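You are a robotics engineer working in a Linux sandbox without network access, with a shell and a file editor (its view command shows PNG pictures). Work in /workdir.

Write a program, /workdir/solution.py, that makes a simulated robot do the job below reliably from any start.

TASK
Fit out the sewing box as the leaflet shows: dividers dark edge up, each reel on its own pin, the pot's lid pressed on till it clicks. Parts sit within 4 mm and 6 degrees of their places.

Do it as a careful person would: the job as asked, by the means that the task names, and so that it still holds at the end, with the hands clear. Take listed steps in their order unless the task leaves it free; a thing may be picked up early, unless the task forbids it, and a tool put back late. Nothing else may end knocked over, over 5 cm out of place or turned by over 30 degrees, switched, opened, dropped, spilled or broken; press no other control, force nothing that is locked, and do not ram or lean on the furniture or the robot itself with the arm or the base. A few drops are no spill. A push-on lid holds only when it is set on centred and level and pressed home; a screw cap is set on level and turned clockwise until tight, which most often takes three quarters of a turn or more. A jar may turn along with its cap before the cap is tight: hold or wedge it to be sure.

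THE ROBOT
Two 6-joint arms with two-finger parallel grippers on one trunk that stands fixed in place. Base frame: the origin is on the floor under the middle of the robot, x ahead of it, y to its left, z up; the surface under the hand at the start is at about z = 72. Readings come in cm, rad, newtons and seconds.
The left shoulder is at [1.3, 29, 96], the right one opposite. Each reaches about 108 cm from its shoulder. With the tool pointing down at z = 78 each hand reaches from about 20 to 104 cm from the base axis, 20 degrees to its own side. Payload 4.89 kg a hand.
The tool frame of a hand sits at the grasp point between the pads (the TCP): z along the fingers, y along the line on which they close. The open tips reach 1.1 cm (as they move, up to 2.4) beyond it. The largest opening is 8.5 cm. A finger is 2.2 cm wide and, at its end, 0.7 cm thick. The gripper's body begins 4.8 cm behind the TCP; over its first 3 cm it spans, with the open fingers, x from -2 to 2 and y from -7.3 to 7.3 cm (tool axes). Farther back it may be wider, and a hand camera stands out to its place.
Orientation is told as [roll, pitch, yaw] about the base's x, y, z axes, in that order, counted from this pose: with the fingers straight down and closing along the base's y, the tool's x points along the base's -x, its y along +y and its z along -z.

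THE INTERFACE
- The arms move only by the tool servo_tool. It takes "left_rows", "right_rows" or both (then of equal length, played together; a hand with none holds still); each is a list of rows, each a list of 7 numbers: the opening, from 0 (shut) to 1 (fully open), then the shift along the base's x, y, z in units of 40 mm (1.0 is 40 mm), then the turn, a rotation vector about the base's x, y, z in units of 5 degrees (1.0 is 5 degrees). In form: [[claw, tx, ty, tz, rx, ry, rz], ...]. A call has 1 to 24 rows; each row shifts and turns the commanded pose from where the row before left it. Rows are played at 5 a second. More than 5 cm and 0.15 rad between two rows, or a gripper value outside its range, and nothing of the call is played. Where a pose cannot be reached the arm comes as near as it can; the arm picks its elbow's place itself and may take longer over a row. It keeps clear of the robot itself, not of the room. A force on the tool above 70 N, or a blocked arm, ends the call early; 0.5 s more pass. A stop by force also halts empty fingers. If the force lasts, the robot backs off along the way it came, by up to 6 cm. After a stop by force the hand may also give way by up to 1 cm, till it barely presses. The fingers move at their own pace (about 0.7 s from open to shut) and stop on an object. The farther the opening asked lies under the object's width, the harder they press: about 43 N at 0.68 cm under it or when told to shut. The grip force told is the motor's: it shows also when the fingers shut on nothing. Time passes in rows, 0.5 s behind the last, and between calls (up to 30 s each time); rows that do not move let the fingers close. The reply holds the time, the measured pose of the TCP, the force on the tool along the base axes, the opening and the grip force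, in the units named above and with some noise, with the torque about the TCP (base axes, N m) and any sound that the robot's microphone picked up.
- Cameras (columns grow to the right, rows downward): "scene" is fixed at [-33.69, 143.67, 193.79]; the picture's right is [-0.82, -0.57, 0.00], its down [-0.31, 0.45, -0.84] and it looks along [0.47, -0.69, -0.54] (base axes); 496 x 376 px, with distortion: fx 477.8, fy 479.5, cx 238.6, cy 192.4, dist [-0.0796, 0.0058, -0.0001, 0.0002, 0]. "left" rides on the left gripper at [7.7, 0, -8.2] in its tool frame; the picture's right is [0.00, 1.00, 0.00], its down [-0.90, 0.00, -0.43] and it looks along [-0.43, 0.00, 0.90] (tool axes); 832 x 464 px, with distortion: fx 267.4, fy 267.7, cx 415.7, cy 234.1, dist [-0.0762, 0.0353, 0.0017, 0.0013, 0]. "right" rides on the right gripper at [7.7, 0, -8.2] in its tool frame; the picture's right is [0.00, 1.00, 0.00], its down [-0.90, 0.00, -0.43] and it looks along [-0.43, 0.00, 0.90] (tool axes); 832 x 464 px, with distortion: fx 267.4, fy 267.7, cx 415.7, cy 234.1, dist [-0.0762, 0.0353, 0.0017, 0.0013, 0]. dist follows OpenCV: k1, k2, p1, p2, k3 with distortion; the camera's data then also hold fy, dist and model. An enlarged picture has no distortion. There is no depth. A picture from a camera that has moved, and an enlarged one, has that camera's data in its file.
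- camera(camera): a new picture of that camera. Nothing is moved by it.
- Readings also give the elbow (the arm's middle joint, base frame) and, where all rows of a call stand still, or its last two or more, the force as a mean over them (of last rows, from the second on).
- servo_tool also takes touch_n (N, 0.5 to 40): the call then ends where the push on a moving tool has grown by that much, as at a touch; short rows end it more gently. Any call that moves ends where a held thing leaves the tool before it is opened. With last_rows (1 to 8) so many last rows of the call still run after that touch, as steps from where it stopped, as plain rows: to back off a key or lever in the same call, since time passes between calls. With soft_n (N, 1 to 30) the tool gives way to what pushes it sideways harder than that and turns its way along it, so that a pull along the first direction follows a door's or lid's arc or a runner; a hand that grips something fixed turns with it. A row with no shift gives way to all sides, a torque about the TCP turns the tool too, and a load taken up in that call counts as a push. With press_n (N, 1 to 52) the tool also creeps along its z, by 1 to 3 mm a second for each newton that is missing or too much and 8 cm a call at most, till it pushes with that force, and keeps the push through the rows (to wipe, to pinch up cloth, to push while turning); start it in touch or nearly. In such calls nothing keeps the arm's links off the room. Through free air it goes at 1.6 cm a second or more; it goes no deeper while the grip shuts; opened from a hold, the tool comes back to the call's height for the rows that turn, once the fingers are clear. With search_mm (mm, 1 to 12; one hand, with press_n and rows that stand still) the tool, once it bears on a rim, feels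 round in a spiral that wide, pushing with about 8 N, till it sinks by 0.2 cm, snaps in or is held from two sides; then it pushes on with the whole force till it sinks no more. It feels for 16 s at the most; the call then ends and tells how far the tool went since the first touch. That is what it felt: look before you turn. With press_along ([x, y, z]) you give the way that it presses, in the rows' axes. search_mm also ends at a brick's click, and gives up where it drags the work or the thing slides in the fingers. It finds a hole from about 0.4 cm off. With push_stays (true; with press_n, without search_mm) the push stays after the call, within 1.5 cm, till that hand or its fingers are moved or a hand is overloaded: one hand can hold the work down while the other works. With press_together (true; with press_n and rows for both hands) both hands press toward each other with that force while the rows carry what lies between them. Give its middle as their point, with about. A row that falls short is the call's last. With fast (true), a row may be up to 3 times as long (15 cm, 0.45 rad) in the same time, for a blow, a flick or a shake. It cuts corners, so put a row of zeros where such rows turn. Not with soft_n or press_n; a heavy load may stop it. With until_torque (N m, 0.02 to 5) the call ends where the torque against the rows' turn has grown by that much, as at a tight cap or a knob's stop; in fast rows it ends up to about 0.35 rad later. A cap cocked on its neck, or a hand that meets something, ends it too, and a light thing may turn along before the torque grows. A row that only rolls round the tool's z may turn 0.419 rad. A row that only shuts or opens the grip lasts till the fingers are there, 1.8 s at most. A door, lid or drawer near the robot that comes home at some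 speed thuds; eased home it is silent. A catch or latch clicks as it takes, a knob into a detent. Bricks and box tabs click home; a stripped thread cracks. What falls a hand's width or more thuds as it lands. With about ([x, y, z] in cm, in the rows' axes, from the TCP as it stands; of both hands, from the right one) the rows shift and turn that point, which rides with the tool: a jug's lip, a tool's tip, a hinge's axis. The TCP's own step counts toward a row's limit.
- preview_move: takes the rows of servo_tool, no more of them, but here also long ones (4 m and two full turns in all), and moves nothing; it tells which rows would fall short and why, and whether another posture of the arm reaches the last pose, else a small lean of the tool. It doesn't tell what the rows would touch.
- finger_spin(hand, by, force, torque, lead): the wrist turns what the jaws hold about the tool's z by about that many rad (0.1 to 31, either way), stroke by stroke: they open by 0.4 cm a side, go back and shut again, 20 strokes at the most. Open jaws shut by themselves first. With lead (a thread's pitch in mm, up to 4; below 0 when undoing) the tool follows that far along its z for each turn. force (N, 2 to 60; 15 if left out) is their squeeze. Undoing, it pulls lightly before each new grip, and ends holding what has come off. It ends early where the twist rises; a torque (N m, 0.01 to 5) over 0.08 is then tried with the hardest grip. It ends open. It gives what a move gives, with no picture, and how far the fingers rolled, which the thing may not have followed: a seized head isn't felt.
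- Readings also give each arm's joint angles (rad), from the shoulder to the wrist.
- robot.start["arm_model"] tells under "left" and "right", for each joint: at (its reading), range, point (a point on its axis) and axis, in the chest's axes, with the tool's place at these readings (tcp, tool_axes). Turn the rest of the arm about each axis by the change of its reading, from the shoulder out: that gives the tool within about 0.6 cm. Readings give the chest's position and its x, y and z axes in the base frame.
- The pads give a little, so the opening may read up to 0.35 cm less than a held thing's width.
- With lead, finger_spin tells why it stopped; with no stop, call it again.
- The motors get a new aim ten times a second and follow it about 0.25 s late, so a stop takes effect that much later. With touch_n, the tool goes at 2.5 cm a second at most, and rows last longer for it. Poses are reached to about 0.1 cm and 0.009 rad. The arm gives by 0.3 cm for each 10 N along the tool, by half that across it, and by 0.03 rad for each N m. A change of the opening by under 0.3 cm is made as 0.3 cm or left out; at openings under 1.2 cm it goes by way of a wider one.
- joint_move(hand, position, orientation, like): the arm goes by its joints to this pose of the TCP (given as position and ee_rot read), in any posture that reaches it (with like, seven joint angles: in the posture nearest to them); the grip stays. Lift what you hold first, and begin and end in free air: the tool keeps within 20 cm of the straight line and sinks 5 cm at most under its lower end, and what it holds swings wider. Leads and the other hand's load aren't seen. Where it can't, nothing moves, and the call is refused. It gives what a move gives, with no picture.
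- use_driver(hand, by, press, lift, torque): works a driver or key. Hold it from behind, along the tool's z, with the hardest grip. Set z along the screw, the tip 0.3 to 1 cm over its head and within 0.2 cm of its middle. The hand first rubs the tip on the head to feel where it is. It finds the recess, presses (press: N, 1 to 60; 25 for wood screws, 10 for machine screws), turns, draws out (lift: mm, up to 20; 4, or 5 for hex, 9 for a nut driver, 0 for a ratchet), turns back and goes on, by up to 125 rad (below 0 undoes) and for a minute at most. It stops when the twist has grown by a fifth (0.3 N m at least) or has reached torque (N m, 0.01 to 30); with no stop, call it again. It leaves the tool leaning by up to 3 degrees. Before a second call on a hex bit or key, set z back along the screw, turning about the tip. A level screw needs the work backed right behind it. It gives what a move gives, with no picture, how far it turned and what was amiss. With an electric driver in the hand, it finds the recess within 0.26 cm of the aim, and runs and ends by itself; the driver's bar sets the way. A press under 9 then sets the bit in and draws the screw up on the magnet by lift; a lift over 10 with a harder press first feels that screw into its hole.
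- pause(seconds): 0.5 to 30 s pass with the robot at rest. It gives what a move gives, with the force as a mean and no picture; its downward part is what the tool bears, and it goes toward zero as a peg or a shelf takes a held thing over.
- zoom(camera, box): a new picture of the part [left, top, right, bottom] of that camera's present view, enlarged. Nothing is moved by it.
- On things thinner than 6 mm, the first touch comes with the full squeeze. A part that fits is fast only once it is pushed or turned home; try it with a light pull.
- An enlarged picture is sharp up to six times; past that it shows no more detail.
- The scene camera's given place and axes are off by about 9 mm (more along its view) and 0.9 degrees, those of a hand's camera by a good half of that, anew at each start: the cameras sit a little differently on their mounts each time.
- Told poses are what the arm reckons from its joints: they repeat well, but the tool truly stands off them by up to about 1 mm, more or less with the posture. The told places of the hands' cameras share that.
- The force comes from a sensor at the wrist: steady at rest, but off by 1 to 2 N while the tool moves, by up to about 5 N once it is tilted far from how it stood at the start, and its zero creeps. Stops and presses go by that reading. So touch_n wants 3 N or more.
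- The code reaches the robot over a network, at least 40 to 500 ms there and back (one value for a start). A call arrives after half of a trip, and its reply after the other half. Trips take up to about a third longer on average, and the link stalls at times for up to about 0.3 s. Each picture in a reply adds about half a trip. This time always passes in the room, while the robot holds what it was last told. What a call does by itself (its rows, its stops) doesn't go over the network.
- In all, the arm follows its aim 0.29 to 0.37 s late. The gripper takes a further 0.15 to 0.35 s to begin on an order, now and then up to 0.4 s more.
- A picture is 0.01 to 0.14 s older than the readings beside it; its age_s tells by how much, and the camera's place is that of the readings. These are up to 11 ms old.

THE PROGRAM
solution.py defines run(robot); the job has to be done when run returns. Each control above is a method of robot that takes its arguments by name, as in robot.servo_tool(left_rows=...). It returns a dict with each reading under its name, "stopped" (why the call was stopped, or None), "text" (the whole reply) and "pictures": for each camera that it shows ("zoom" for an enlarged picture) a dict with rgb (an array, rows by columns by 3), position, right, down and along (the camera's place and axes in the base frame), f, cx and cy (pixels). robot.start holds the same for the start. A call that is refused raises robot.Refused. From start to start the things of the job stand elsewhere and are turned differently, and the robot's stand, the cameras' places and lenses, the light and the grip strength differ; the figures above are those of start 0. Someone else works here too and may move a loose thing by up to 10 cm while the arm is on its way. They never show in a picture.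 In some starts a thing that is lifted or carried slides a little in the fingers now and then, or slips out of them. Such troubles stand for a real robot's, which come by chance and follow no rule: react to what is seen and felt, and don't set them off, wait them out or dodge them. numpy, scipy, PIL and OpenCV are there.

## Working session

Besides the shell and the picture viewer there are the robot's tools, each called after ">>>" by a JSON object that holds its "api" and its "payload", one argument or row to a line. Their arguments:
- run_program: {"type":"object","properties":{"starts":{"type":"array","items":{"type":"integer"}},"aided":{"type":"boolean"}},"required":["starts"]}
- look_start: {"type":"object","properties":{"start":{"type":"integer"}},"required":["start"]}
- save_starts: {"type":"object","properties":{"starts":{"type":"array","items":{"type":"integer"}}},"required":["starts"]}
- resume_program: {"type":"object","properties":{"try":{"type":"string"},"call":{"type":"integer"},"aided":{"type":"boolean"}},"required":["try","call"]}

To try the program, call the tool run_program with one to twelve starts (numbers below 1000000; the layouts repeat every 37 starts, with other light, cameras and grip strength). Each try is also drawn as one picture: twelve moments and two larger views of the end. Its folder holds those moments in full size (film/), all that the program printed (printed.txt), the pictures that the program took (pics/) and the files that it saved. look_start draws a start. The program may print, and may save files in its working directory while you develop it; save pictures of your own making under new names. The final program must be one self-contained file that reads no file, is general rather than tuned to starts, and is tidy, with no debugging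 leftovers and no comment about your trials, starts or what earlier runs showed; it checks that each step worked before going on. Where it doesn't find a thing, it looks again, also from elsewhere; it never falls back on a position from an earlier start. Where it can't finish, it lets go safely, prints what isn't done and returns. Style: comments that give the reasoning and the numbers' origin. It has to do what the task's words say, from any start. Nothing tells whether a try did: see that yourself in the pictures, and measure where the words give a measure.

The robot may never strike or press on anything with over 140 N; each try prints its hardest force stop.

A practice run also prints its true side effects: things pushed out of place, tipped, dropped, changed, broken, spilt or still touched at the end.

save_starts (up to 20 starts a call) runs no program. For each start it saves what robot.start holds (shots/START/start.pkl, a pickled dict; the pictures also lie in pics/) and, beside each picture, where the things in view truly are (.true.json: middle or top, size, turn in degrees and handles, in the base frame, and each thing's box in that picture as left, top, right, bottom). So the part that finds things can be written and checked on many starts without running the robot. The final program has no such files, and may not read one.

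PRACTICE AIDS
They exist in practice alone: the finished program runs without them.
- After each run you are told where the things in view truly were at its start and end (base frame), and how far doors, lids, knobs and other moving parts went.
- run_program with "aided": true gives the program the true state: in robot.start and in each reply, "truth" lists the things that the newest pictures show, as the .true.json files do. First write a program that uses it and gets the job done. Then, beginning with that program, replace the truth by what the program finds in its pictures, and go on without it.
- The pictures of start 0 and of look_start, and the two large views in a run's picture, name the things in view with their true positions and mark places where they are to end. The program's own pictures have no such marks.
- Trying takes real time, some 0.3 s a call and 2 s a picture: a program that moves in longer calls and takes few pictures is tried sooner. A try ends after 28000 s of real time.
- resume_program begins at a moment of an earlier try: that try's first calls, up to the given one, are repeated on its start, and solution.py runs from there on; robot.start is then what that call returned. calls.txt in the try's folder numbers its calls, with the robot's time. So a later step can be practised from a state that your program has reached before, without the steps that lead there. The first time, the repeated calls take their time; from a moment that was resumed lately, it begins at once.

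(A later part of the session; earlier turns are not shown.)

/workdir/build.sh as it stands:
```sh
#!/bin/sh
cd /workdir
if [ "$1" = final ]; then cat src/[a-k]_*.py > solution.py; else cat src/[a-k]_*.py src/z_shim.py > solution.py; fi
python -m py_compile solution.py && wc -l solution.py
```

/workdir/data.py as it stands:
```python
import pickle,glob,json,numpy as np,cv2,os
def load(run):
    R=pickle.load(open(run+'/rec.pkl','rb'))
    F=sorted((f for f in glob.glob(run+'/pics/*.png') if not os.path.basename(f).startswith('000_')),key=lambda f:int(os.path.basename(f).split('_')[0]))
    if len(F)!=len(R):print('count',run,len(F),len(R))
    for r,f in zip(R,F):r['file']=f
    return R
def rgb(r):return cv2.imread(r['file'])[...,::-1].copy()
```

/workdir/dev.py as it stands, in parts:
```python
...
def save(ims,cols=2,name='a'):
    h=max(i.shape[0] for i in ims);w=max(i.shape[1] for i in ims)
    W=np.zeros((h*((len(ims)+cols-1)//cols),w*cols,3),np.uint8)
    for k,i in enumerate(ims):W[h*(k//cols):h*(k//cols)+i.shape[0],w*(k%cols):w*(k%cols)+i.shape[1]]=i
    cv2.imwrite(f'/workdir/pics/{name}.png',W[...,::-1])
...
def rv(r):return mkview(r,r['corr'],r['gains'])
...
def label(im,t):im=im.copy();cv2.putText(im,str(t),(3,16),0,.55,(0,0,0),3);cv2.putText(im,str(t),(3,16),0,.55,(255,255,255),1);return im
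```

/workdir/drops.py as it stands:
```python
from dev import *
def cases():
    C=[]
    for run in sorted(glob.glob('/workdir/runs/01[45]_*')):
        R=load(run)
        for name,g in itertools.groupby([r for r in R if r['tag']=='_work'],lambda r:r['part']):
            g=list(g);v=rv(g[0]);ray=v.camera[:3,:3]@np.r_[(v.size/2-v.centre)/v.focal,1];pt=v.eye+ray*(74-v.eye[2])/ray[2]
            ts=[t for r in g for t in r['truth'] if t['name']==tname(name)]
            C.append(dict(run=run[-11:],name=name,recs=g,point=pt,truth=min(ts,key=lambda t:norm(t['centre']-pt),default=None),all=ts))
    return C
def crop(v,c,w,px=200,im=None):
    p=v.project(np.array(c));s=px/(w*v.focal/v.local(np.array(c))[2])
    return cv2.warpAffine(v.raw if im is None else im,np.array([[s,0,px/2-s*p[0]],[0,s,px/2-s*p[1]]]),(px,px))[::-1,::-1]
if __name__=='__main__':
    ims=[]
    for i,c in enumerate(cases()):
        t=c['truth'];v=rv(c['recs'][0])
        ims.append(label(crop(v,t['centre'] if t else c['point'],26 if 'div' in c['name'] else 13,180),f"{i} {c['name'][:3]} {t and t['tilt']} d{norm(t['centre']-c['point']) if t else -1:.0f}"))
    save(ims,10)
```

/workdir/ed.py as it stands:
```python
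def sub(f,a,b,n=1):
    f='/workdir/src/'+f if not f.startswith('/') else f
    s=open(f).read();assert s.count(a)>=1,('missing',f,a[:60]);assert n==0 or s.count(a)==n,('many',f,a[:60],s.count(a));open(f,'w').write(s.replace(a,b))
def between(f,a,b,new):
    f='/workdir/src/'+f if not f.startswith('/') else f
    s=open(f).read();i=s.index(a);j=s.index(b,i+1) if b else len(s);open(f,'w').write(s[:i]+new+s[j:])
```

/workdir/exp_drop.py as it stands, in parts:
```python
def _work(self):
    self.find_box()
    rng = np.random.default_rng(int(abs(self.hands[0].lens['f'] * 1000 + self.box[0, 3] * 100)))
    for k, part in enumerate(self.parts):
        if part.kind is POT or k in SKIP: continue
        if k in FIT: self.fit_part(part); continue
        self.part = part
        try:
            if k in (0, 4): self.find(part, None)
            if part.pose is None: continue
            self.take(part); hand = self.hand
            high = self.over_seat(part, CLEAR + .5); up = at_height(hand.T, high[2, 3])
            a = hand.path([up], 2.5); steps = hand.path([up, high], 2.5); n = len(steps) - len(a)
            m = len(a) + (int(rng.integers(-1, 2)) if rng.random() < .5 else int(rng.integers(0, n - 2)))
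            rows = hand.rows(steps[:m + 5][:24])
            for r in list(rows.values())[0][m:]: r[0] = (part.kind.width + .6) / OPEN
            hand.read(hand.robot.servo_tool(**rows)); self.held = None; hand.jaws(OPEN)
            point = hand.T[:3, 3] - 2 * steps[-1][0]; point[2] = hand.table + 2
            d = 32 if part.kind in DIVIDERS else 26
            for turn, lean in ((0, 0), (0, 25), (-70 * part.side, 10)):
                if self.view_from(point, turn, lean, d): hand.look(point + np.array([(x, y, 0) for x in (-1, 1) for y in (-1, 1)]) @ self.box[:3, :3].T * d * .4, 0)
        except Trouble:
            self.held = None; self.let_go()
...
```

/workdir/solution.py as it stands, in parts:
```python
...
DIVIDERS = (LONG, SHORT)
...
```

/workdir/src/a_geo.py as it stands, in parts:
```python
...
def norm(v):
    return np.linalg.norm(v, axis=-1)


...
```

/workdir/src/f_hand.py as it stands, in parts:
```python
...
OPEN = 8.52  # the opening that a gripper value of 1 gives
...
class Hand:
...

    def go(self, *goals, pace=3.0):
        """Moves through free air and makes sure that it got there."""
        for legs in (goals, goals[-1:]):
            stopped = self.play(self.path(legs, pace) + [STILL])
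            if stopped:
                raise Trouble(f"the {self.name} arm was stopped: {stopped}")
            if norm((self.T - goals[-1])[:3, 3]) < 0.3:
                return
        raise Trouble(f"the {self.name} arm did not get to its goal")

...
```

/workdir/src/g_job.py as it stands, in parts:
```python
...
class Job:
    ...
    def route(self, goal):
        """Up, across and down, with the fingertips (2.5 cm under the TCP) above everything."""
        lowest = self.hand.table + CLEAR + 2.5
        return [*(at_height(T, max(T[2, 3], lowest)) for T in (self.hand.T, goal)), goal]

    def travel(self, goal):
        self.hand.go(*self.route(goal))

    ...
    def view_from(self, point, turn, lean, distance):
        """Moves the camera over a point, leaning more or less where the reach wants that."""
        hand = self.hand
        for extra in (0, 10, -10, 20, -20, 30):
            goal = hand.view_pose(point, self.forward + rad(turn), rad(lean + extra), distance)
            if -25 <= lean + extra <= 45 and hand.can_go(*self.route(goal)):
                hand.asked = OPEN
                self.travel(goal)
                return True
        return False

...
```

```bash
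cd /workdir && nproc && python - <<'E'
from drops import *
C=cases()
print(C[0]['truth']); print(C[8]['truth'])
for i,c in enumerate(C):
    t=c['truth'];print(i,c['run'],c['name'],len(c['recs']),t and (t['tilt'],t['yaw'],round(t['centre'][2]-72,1),round(norm(t['centre']-c['point']))),end=' | ')
print([ (t['name'],t.get('centre'),t.get('size')) for t in C[0]['recs'][0]['truth'] if 'reel' not in t['name']])
E
```

```text
2
{'name': 'long divider', 'centre': [68.9, 16.7, 73.3], 'size': [21.1, 0.5, 2.8], 'yaw': -90.0, 'tilt': 115, 'foot_top_z': [72.5, 74.1]}
{'name': 'pincushion block', 'centre': [62.1, -27.1, 76.0], 'size': [6.2, 4.6, 5.6], 'yaw': -95.0, 'tilt': 15, 'foot_top_z': [72.5, 79.6]}
0 /014_start0 back long divider 3 (115, -90.0, 1.3, 6) | 1 /014_start0 front long divider 3 (88, -99.0, 3.4, 2) | 2 /014_start0 left short divider 3 (65, -90.0, 1.3, 6) | 3 /014_start0 right short divider 3 (80, -116.0, 3.7, 7) | 4 /014_start0 red reel 3 (90, -86.0, 1.9, 4) | 5 /014_start0 orange reel 3 (115, 118.0, 2.7, 10) | 6 /014_start0 yellow reel 3 (90, -155.0, 1.9, 5) | 7 /014_start0 blue reel 3 (90, -124.0, 2.0, 9) | 8 /014_start0 pincushion 3 (15, -95.0, 4.0, 7) | 9 /014_start0 thimble 3 (0, -93.0, 1.6, 4) | 10 /014_start0 lid 3 (0, -68.0, 1.1, 5) | 11 014_start18 back long divider 3 (0, -135.0, 1.9, 4) | 12 014_start18 front long divider 3 (123, -110.0, 3.9, 3) | 13 014_start18 left short divider 3 (99, -138.0, 1.7, 3) | 14 014_start18 right short divider 3 (79, -115.0, 1.6, 8) | 15 /014_start2 back long divider 3 (107, -43.0, 1.7, 5) | 16 /014_start2 front long divider 3 (92, -43.0, 3.3, 6) | 17 /014_start2 left short divider 3 (54, -20.0, 1.5, 5) | 18 /014_start2 right short divider 3 (0, -45.0, 1.9, 6) | 19 /014_start2 red reel 3 (137, 124.0, 2.8, 2) | 20 /014_start2 orange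 reel 3 (90, -46.0, 2.4, 4) | 21 /014_start2 yellow reel 3 (90, -135.0, 2.0, 7) | 22 /014_start2 green reel 3 (90, 47.0, 2.0, 7) | 23 /014_start2 blue reel 3 (0, -45.0, 2.7, 5) | 24 /014_start2 purple reel 3 (0, -44.0, 2.7, 6) | 25 /014_start2 pincushion 3 (0, -45.0, 3.3, 5) | 26 /014_start2 thimble 3 (9, -50.0, 3.7, 3) | 27 /014_start2 lid 3 (0, -45.0, 1.1, 6) | 28 /015_start1 orange reel 3 (90, 90.0, 1.5, 9) | 29 /015_start1 yellow reel 3 (90, 9.0, 1.9, 10) | 30 /015_start1 green reel 3 (0, -90.0, 2.7, 6) | 31 /015_start1 purple reel 3 (0, -91.0, 2.7, 7) | 32 /015_start1 pincushion 3 (66, -124.0, 5.9, 4) | 33 /015_start1 thimble 3 (0, -89.0, 1.6, 7) | 34 015_start15 red reel 3 (90, 138.0, 1.5, 6) | 35 015_start15 orange reel 3 (90, -138.0, 2.0, 9) | 36 015_start15 yellow reel 3 (0, -46.0, 2.7, 7) | 37 015_start15 green reel 3 (81, 24.0, 5.1, 8) | 38 015_start15 purple reel 3 (90, 45.0, 2.0, 15) | 39 015_start15 pincushion 3 (0, -46.0, 3.3, 5) | 40 015_start15 thimble 3 (90, 47.0, 1.4, 7) | 41 015_start15 lid 3 (0, -45.0, 1.1, 5) | 42 /015_start6 red reel 3 (90, 132.0, 2.4, 4) | 43 /015_start6 orange reel 3 (53, -64.0, 2.9, 4) | 44 /015_start6 yellow reel 3 (25, -16.0, 3.0, 3) | 45 /015_start6 green reel 3 (54, -30.0, 3.9, 2) | 46 /015_start6 blue reel 3 (90, 132.0, 2.0, 11) | 47 /015_start6 purple reel 3 (0, -48.0, 2.7, 6) | 48 /015_start6 pincushion 3 (12, -49.0, 3.9, 8) | 49 /015_start6 thimble 3 (0, -38.0, 1.6, 6) | [('sewing box', [68.0, -9.8, 74.7], [22.6, 17.8, 5.4]), ('long divider', [68.9, 16.7, 73.3], [21.1, 0.5, 2.8]), ('short divider', [62.4, 16.5, 73.9], [16.3, 0.5, 2.8]), ('long divider', [75.6, 16.5, 73.9], [21.1, 0.5, 2.8]), ('short divider', [71.2, 16.5, 73.9], [16.3, 0.5, 2.8]), ('pincushion block', [62.6, -30.5, 75.3], [6.2, 4.6, 5.6]), ('button pot',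 [62.6, -39.5, 74.6], [4.3, 4.3, 4.2]), ('brass thimble', [62.4, -46.3, 73.6], [1.8, 1.8, 2.2]), ('button pot lid', [69.3, -43.7, 73.1], [4.9, 4.9, 1.1]), ('divider tray', [69.0, 16.5, 72.8], [25.0, 20.0, 1.6])]
```

```bash
cd /workdir && python - <<'E'
from ed import *
sub('f_hand.py','def go(self, *goals, pace=3.0):','def go(self, *goals, pace=3.0, tolerance=0.3):')
sub('f_hand.py','if norm((self.T - goals[-1])[:3, 3]) < 0.3:','if norm((self.T - goals[-1])[:3, 3]) < tolerance:')
sub('g_job.py','''                hand.asked = OPEN
                self.travel(goal)
''','''                hand.asked = OPEN
                hand.go(*self.route(goal), tolerance=3)
''')
sub('/workdir/exp_drop.py','((0, 0), (0, 25), (-70 * part.side, 10))','((0, 0), (60, 35), (-60, 35))')
sub('/workdir/exp_drop.py','d = 32 if part.kind in DIVIDERS else 26','d = 30')
E
./build.sh && cat exp_drop.py >> solution.py && echo "FIT, SKIP = (), ()" >> solution.py; tail -3 runs/015_start1/solution.py; tail -1 runs/014_start0/solution.py
```

```text
1388 solution.py
Job.work = _work
FIT, SKIP = (), ()
FIT, SKIP = (0,1,2,3), ()
FIT, SKIP = (), ()
```

>>> {"api": "run_program", "payload": {
  "starts": [3,4,13,18,7],
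  "aided": true
}}

```text
start 3: the program ran to its end; ended at 493 s after 260 calls; force stops 0; side effects: none; picture: runs/016_start3/film.png
truly, at the start (base frame, cm): sewing box middle [55.0, -48.1, 74.7], turned -134.0 degrees; long divider middle [74.5, -27.9, 73.9], turned -136.0 degrees; short divider middle [71.4, -24.7, 73.9], turned -136.0 degrees; long divider middle [80.5, -34.3, 73.9], turned -136.0 degrees; short divider middle [77.5, -31.1, 73.9], turned -136.0 degrees; red cotton reel middle [39.2, -75.3, 74.7], turned -135.0 degrees; orange cotton reel middle [43.0, -62.4, 74.7], turned -135.0 degrees; yellow cotton reel middle [35.1, -79.4, 74.7], turned -135.0 degrees; green cotton reel middle [47.6, -67.0, 74.7], turned -135.0 degrees; blue cotton reel middle [38.9, -66.5, 74.7], turned -135.0 degrees; purple cotton reel middle [43.5, -71.1, 74.7], turned -135.0 degrees; pincushion block middle [36.8, -58.8, 75.3], turned -135.0 degrees; button pot middle [30.5, -65.1, 74.6], turned -135.0 degrees; brass thimble middle [25.5, -69.8, 73.6], turned -135.0 degrees; button pot lid middle [32.2, -72.8, 73.1], turned -135.0 degrees; notions tray middle [36.4, -68.2, 72.8], turned -135.0 degrees
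truly, at the end (base frame, cm): sewing box middle [55.0, -48.1, 74.7], turned -134.0 degrees; long divider middle [61.1, -44.7, 75.3], turned -122.0 degrees; short divider middle [60.9, -40.0, 76.2], turned -176.0 degrees; long divider middle [71.6, -37.2, 75.8], turned -136.0 degrees; short divider middle [77.4, -31.0, 73.9], turned -136.0 degrees; red cotton reel middle [43.6, -63.6, 74.0], turned 97.0 degrees; orange cotton reel middle [44.1, -55.2, 73.5], turned 46.0 degrees; yellow cotton reel middle [39.5, -76.1, 74.7], turned -145.0 degrees; green cotton reel middle [51.0, -62.7, 75.2], turned -154.0 degrees; blue cotton reel middle [48.7, -59.9, 73.5], turned -136.0 degrees; purple cotton reel middle [44.3, -69.3, 74.7], turned -133.0 degrees; pincushion block middle [37.3, -71.8, 75.6], turned -14.0 degrees; button pot middle [30.5, -65.1, 74.6], turned -135.0 degrees; brass thimble middle [38.3, -57.4, 73.6], turned -136.0 degrees; button pot lid middle [31.1, -73.8, 73.1], turned -139.0 degrees; notions tray middle [36.4, -68.2, 72.8], turned -135.0 degrees

start 4: the program ran to its end; ended at 460 s after 251 calls; force stops 0; side effects: none; picture: runs/016_start4/film.png
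truly, at the start (base frame, cm): sewing box middle [50.6, -44.2, 74.7], turned -135.0 degrees; long divider middle [69.4, -26.2, 73.9], turned -136.0 degrees; short divider middle [66.3, -23.0, 73.9], turned -136.0 degrees; long divider middle [75.5, -32.5, 73.9], turned -136.0 degrees; short divider middle [72.4, -29.3, 73.9], turned -136.0 degrees; red cotton reel middle [35.7, -71.8, 74.7], turned -135.0 degrees; orange cotton reel middle [39.5, -58.8, 74.7], turned -135.0 degrees; yellow cotton reel middle [31.6, -75.9, 74.7], turned -135.0 degrees; green cotton reel middle [44.1, -63.4, 74.7], turned -135.0 degrees; blue cotton reel middle [35.4, -62.9, 74.7], turned -135.0 degrees; purple cotton reel middle [40.0, -67.5, 74.7], turned -135.0 degrees; pincushion block middle [33.3, -55.2, 75.3], turned -135.0 degrees; button pot middle [26.9, -61.6, 74.6], turned -135.0 degrees; brass thimble middle [22.0, -66.3, 73.6], turned -135.0 degrees; button pot lid middle [28.7, -69.3, 73.1], turned -135.0 degrees; notions tray middle [32.9, -64.7, 72.8], turned -135.0 degrees
truly, at the end (base frame, cm): sewing box middle [50.6, -44.2, 74.7], turned -135.0 degrees; long divider middle [65.9, -26.7, 73.7], turned -136.0 degrees; short divider middle [65.1, -21.9, 73.4], turned -136.0 degrees; long divider middle [55.7, -40.4, 76.4], turned -134.0 degrees; short divider middle [69.3, -30.1, 73.4], turned -151.0 degrees; red cotton reel middle [37.8, -69.4, 74.7], turned -135.0 degrees; orange cotton reel middle [52.3, -50.2, 74.5], turned -142.0 degrees; yellow cotton reel middle [34.5, -71.1, 74.0], turned -60.0 degrees; green cotton reel middle [48.9, -55.4, 76.8], turned 59.0 degrees; blue cotton reel middle [39.7, -57.6, 74.7], turned -136.0 degrees; purple cotton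 reel middle [40.0, -67.5, 74.7], turned -135.0 degrees; pincushion block middle [33.7, -54.6, 75.3], turned -136.0 degrees; button pot middle [26.9, -61.6, 74.6], turned -135.0 degrees; brass thimble middle [22.0, -66.3, 73.6], turned -135.0 degrees; button pot lid middle [28.7, -69.3, 73.1], turned -135.0 degrees; notions tray middle [32.9, -64.7, 72.8], turned -135.0 degrees

start 13: the program ran to its end; ended at 513 s after 270 calls; force stops 0; side effects: none; picture: runs/016_start13/film.png
truly, at the start (base frame, cm): sewing box middle [44.9, 51.9, 74.7], turned -44.0 degrees; long divider middle [25.1, 70.1, 73.9], turned -46.0 degrees; short divider middle [22.0, 67.0, 73.9], turned -46.0 degrees; long divider middle [31.4, 76.2, 73.9], turned -46.0 degrees; short divider middle [28.3, 73.2, 73.9], turned -46.0 degrees; red cotton reel middle [71.8, 35.7, 74.7], turned -45.0 degrees; orange cotton reel middle [58.8, 39.5, 74.7], turned -45.0 degrees; yellow cotton reel middle [75.9, 31.6, 74.7], turned -45.0 degrees; green cotton reel middle [63.4, 44.1, 74.7], turned -45.0 degrees; blue cotton reel middle [62.9, 35.4, 74.7], turned -45.0 degrees; purple cotton reel middle [67.5, 40.0, 74.7], turned -45.0 degrees; pincushion block middle [55.2, 33.3, 75.3], turned -45.0 degrees; button pot middle [61.6, 26.9, 74.6], turned -45.0 degrees; brass thimble middle [66.3, 22.0, 73.6], turned -45.0 degrees; button pot lid middle [69.3, 28.7, 73.1], turned -45.0 degrees; divider tray middle [26.7, 71.6, 72.8], turned -46.0 degrees
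truly, at the end (base frame, cm): sewing box middle [44.9, 51.9, 74.7], turned -44.0 degrees; long divider middle [25.2, 70.2, 73.9], turned -46.0 degrees; short divider middle [23.3, 63.4, 73.6], turned -61.0 degrees; long divider middle [31.4, 76.2, 73.9], turned -46.0 degrees; short divider middle [30.4, 67.9, 73.8], turned -50.0 degrees; red cotton reel middle [70.1, 37.2, 74.7], turned -46.0 degrees; orange cotton reel middle [52.9, 48.8, 75.2], turned -47.0 degrees; yellow cotton reel middle [74.5, 32.6, 74.7], turned -46.0 degrees; green cotton reel middle [53.6, 49.2, 79.6], turned -46.0 degrees; blue cotton reel middle [51.5, 45.5, 76.9], turned 171.0 degrees; purple cotton reel middle [67.5, 40.0, 74.7], turned -45.0 degrees; pincushion block middle [42.0, 50.4, 76.8], turned 32.0 degrees; button pot middle [63.8, 35.3, 74.6], turned -39.0 degrees; brass thimble middle [65.0, 23.3, 73.6], turned -47.0 degrees; button pot lid middle [65.7, 31.1, 73.1], turned -50.0 degrees; notions tray middle [64.7, 32.9, 72.8], turned -45.0 degrees

start 18: the program ran to its end; ended at 447 s after 261 calls; force stops 0; side effects: none; picture: runs/016_start18/film.png
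truly, at the start (base frame, cm): sewing box middle [50.6, -44.2, 74.7], turned -135.0 degrees; long divider middle [69.5, -25.0, 73.9], turned -135.0 degrees; short divider middle [66.4, -21.8, 73.9], turned -135.0 degrees; long divider middle [75.7, -31.2, 73.9], turned -135.0 degrees; short divider middle [72.6, -28.1, 73.9], turned -135.0 degrees; red cotton reel middle [35.7, -71.8, 74.7], turned -135.0 degrees; orange cotton reel middle [39.5, -58.8, 74.7], turned -135.0 degrees; yellow cotton reel middle [31.6, -75.9, 74.7], turned -135.0 degrees; green cotton reel middle [44.1, -63.4, 74.7], turned -135.0 degrees; blue cotton reel middle [35.4, -62.9, 74.7], turned -135.0 degrees; purple cotton reel middle [40.0, -67.5, 74.7], turned -135.0 degrees; pincushion block middle [33.3, -55.2, 75.3], turned -135.0 degrees; button pot middle [26.9, -61.6, 74.6], turned -135.0 degrees; brass thimble middle [22.0, -66.3, 73.6], turned -135.0 degrees; button pot lid middle [28.7, -69.3, 73.1], turned -135.0 degrees; notions tray middle [32.9, -64.7, 72.8], turned -135.0 degrees
truly, at the end (base frame, cm): sewing box middle [50.6, -44.2, 74.7], turned -135.0 degrees; long divider middle [69.5, -24.9, 73.9], turned -135.0 degrees; short divider middle [66.0, -21.3, 74.6], turned -141.0 degrees; long divider middle [58.0, -39.8, 75.6], turned -135.0 degrees; short divider middle [72.2, -29.2, 73.8], turned -114.0 degrees; red cotton reel middle [35.6, -71.9, 74.7], turned -134.0 degrees; orange cotton reel middle [38.2, -56.4, 74.0], turned -44.0 degrees; yellow cotton reel middle [23.3, -69.9, 73.9], turned 42.0 degrees; green cotton reel middle [44.4, -62.8, 74.7], turned -135.0 degrees; blue cotton reel middle [34.1, -60.4, 74.7], turned -101.0 degrees; purple cotton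 reel middle [41.0, -64.1, 74.7], turned -135.0 degrees; pincushion block middle [36.8, -50.3, 76.7], turned -135.0 degrees; button pot middle [26.9, -61.6, 74.6], turned -135.0 degrees; brass thimble middle [22.0, -66.3, 73.6], turned -135.0 degrees; button pot lid middle [28.7, -69.2, 73.1], turned -137.0 degrees; notions tray middle [32.9, -64.7, 72.8], turned -135.0 degrees

start 7: the program ran to its end; ended at 415 s after 250 calls; force stops 0; side effects: none; picture: runs/016_start7/film.png
truly, at the start (base frame, cm): sewing box middle [44.2, 50.6, 74.7], turned -45.0 degrees; long divider middle [25.0, 69.5, 73.9], turned -45.0 degrees; short divider middle [21.8, 66.4, 73.9], turned -45.0 degrees; long divider middle [31.2, 75.7, 73.9], turned -45.0 degrees; short divider middle [28.1, 72.6, 73.9], turned -45.0 degrees; red cotton reel middle [71.8, 35.7, 74.7], turned -45.0 degrees; orange cotton reel middle [58.8, 39.5, 74.7], turned -45.0 degrees; yellow cotton reel middle [75.9, 31.6, 74.7], turned -45.0 degrees; green cotton reel middle [63.4, 44.1, 74.7], turned -45.0 degrees; blue cotton reel middle [62.9, 35.4, 74.7], turned -45.0 degrees; purple cotton reel middle [67.5, 40.0, 74.7], turned -45.0 degrees; pincushion block middle [55.2, 33.3, 75.3], turned -45.0 degrees; button pot middle [61.6, 26.9, 74.6], turned -45.0 degrees; brass thimble middle [66.3, 22.0, 73.6], turned -45.0 degrees; button pot lid middle [69.3, 28.7, 73.1], turned -45.0 degrees; divider tray middle [26.5, 71.1, 72.8], turned -45.0 degrees
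truly, at the end (base frame, cm): sewing box middle [44.2, 50.6, 74.7], turned -45.0 degrees; long divider middle [36.2, 60.8, 76.8], turned -50.0 degrees; short divider middle [22.8, 63.0, 73.3], turned -62.0 degrees; long divider middle [34.5, 66.9, 75.9], turned -46.0 degrees; short divider middle [28.1, 72.6, 73.9], turned -45.0 degrees; red cotton reel middle [69.4, 37.5, 74.7], turned -45.0 degrees; orange cotton reel middle [58.3, 40.3, 74.7], turned -44.0 degrees; yellow cotton reel middle [59.0, 45.9, 74.9], turned -59.0 degrees; green cotton reel middle [63.5, 44.0, 74.7], turned -45.0 degrees; blue cotton reel middle [64.5, 39.6, 73.9], turned 29.0 degrees; purple cotton reel middle [67.5, 40.0, 74.7], turned -45.0 degrees; pincushion block middle [63.0, 33.5, 74.8], turned 173.0 degrees; button pot middle [62.4, 25.9, 74.6], turned -61.0 degrees; brass thimble middle [62.4, 26.7, 75.7], turned -13.0 degrees; button pot lid middle [68.8, 29.1, 73.1], turned -43.0 degrees; notions tray middle [64.7, 32.9, 72.8], turned -45.0 degrees
```

```bash
cd /workdir && sed -i "s#def cases():#def cases(pat='016_*'):#; s#'/workdir/runs/01\[45\]_\*'#'/workdir/runs/'+pat#" drops.py && python drops.py && python - <<'E'
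from drops import *
print([len(c['recs']) for c in cases()])
E
```

```text
[2, 3, 2, 3, 3, 3, 3, 3, 3, 3, 3, 3, 3, 3, 3, 3, 3, 3, 3, 3, 3, 3, 3, 3, 3, 3, 3, 3, 3, 3, 3, 2, 3, 3, 3, 3, 3, 3, 3, 3, 3, 3, 3, 3, 3, 2, 3, 3, 3, 3, 3, 3, 3]
```

View /workdir/pics/a.png

```text
The path /workdir/pics/a.png does not exist. Please provide a valid path.
```

```bash
cd /workdir && sed -i "/os.remove('\/workdir\/pics\/a.png')/d" dev.py && python drops.py
```

```text
(no output)
```

View /workdir/pics/a.png

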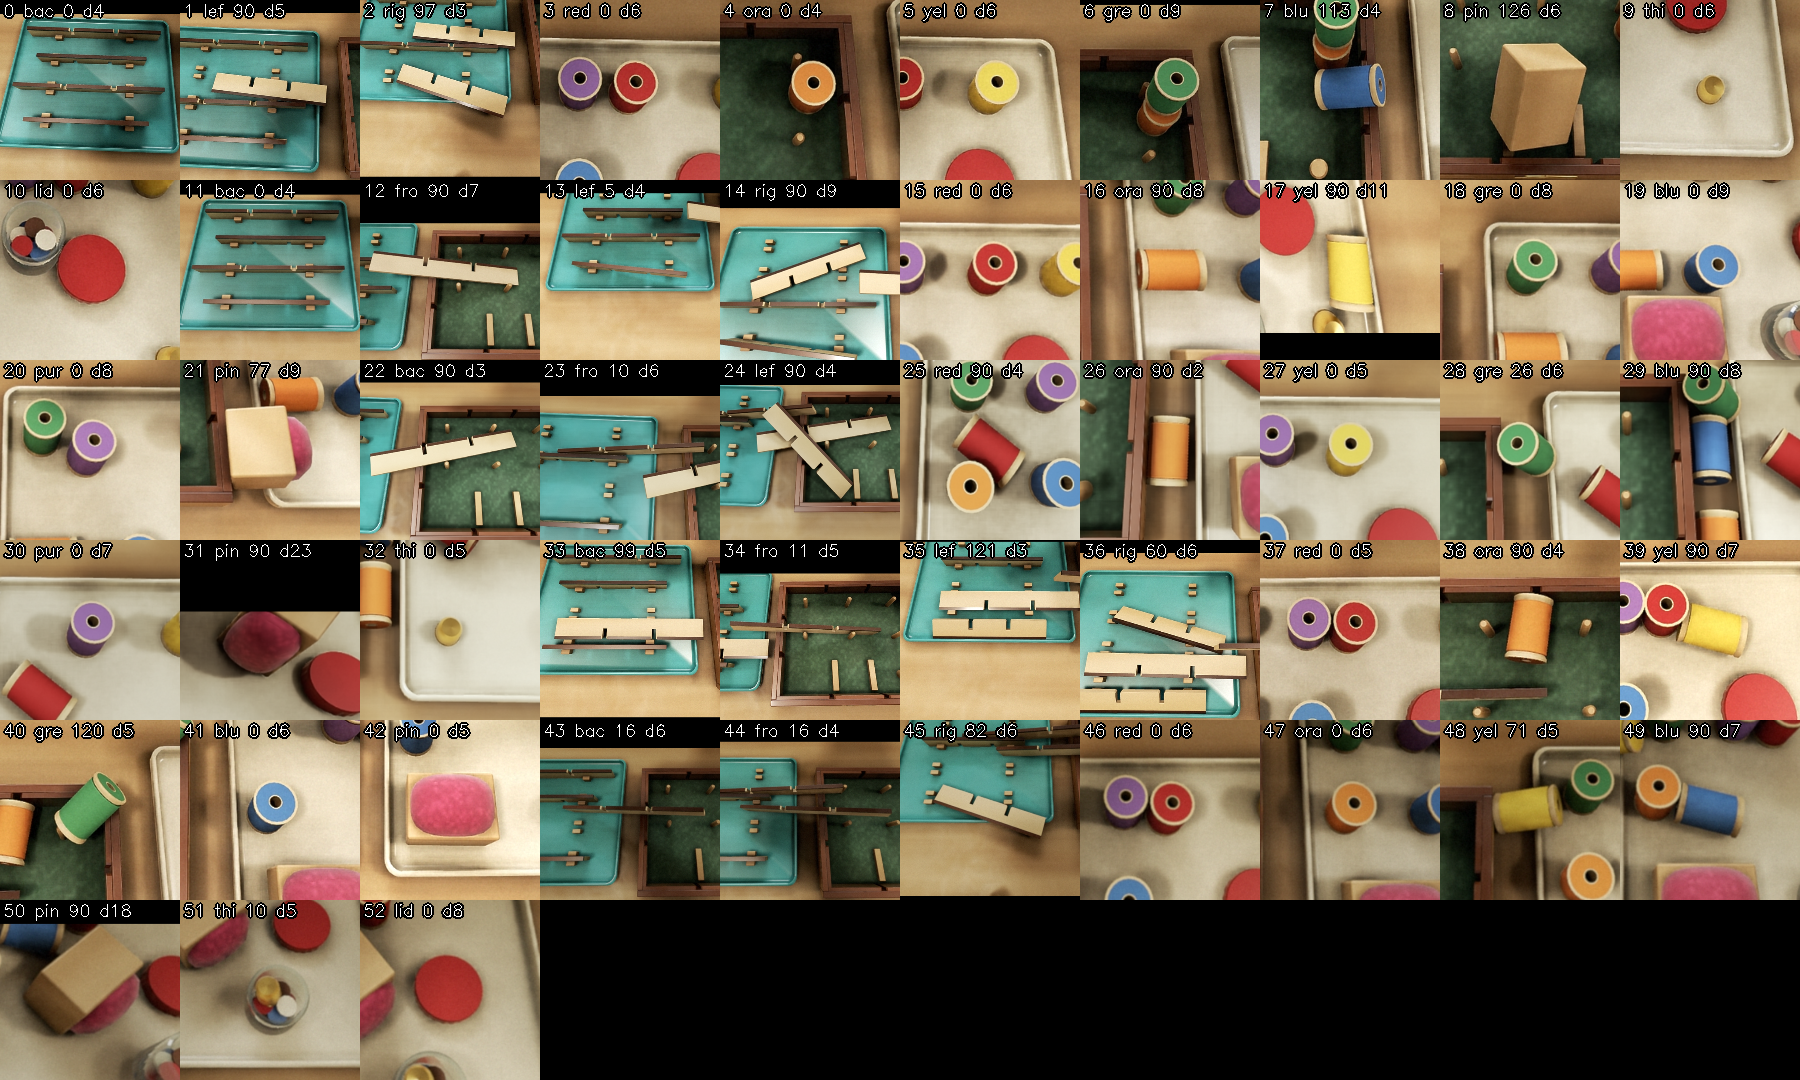

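```bash
cd /workdir && python - <<'E'
from drops import *
C=cases();ims=[]
for i in (7,40,29,17,38,25):
    c=C[i]
    for r in c['recs']:ims.append(label(crop(rv(r),c['truth']['centre'],7,260),f"{i} {c['truth']['tilt']}"))
save(ims,6)
E
```

```text
(no output)
```

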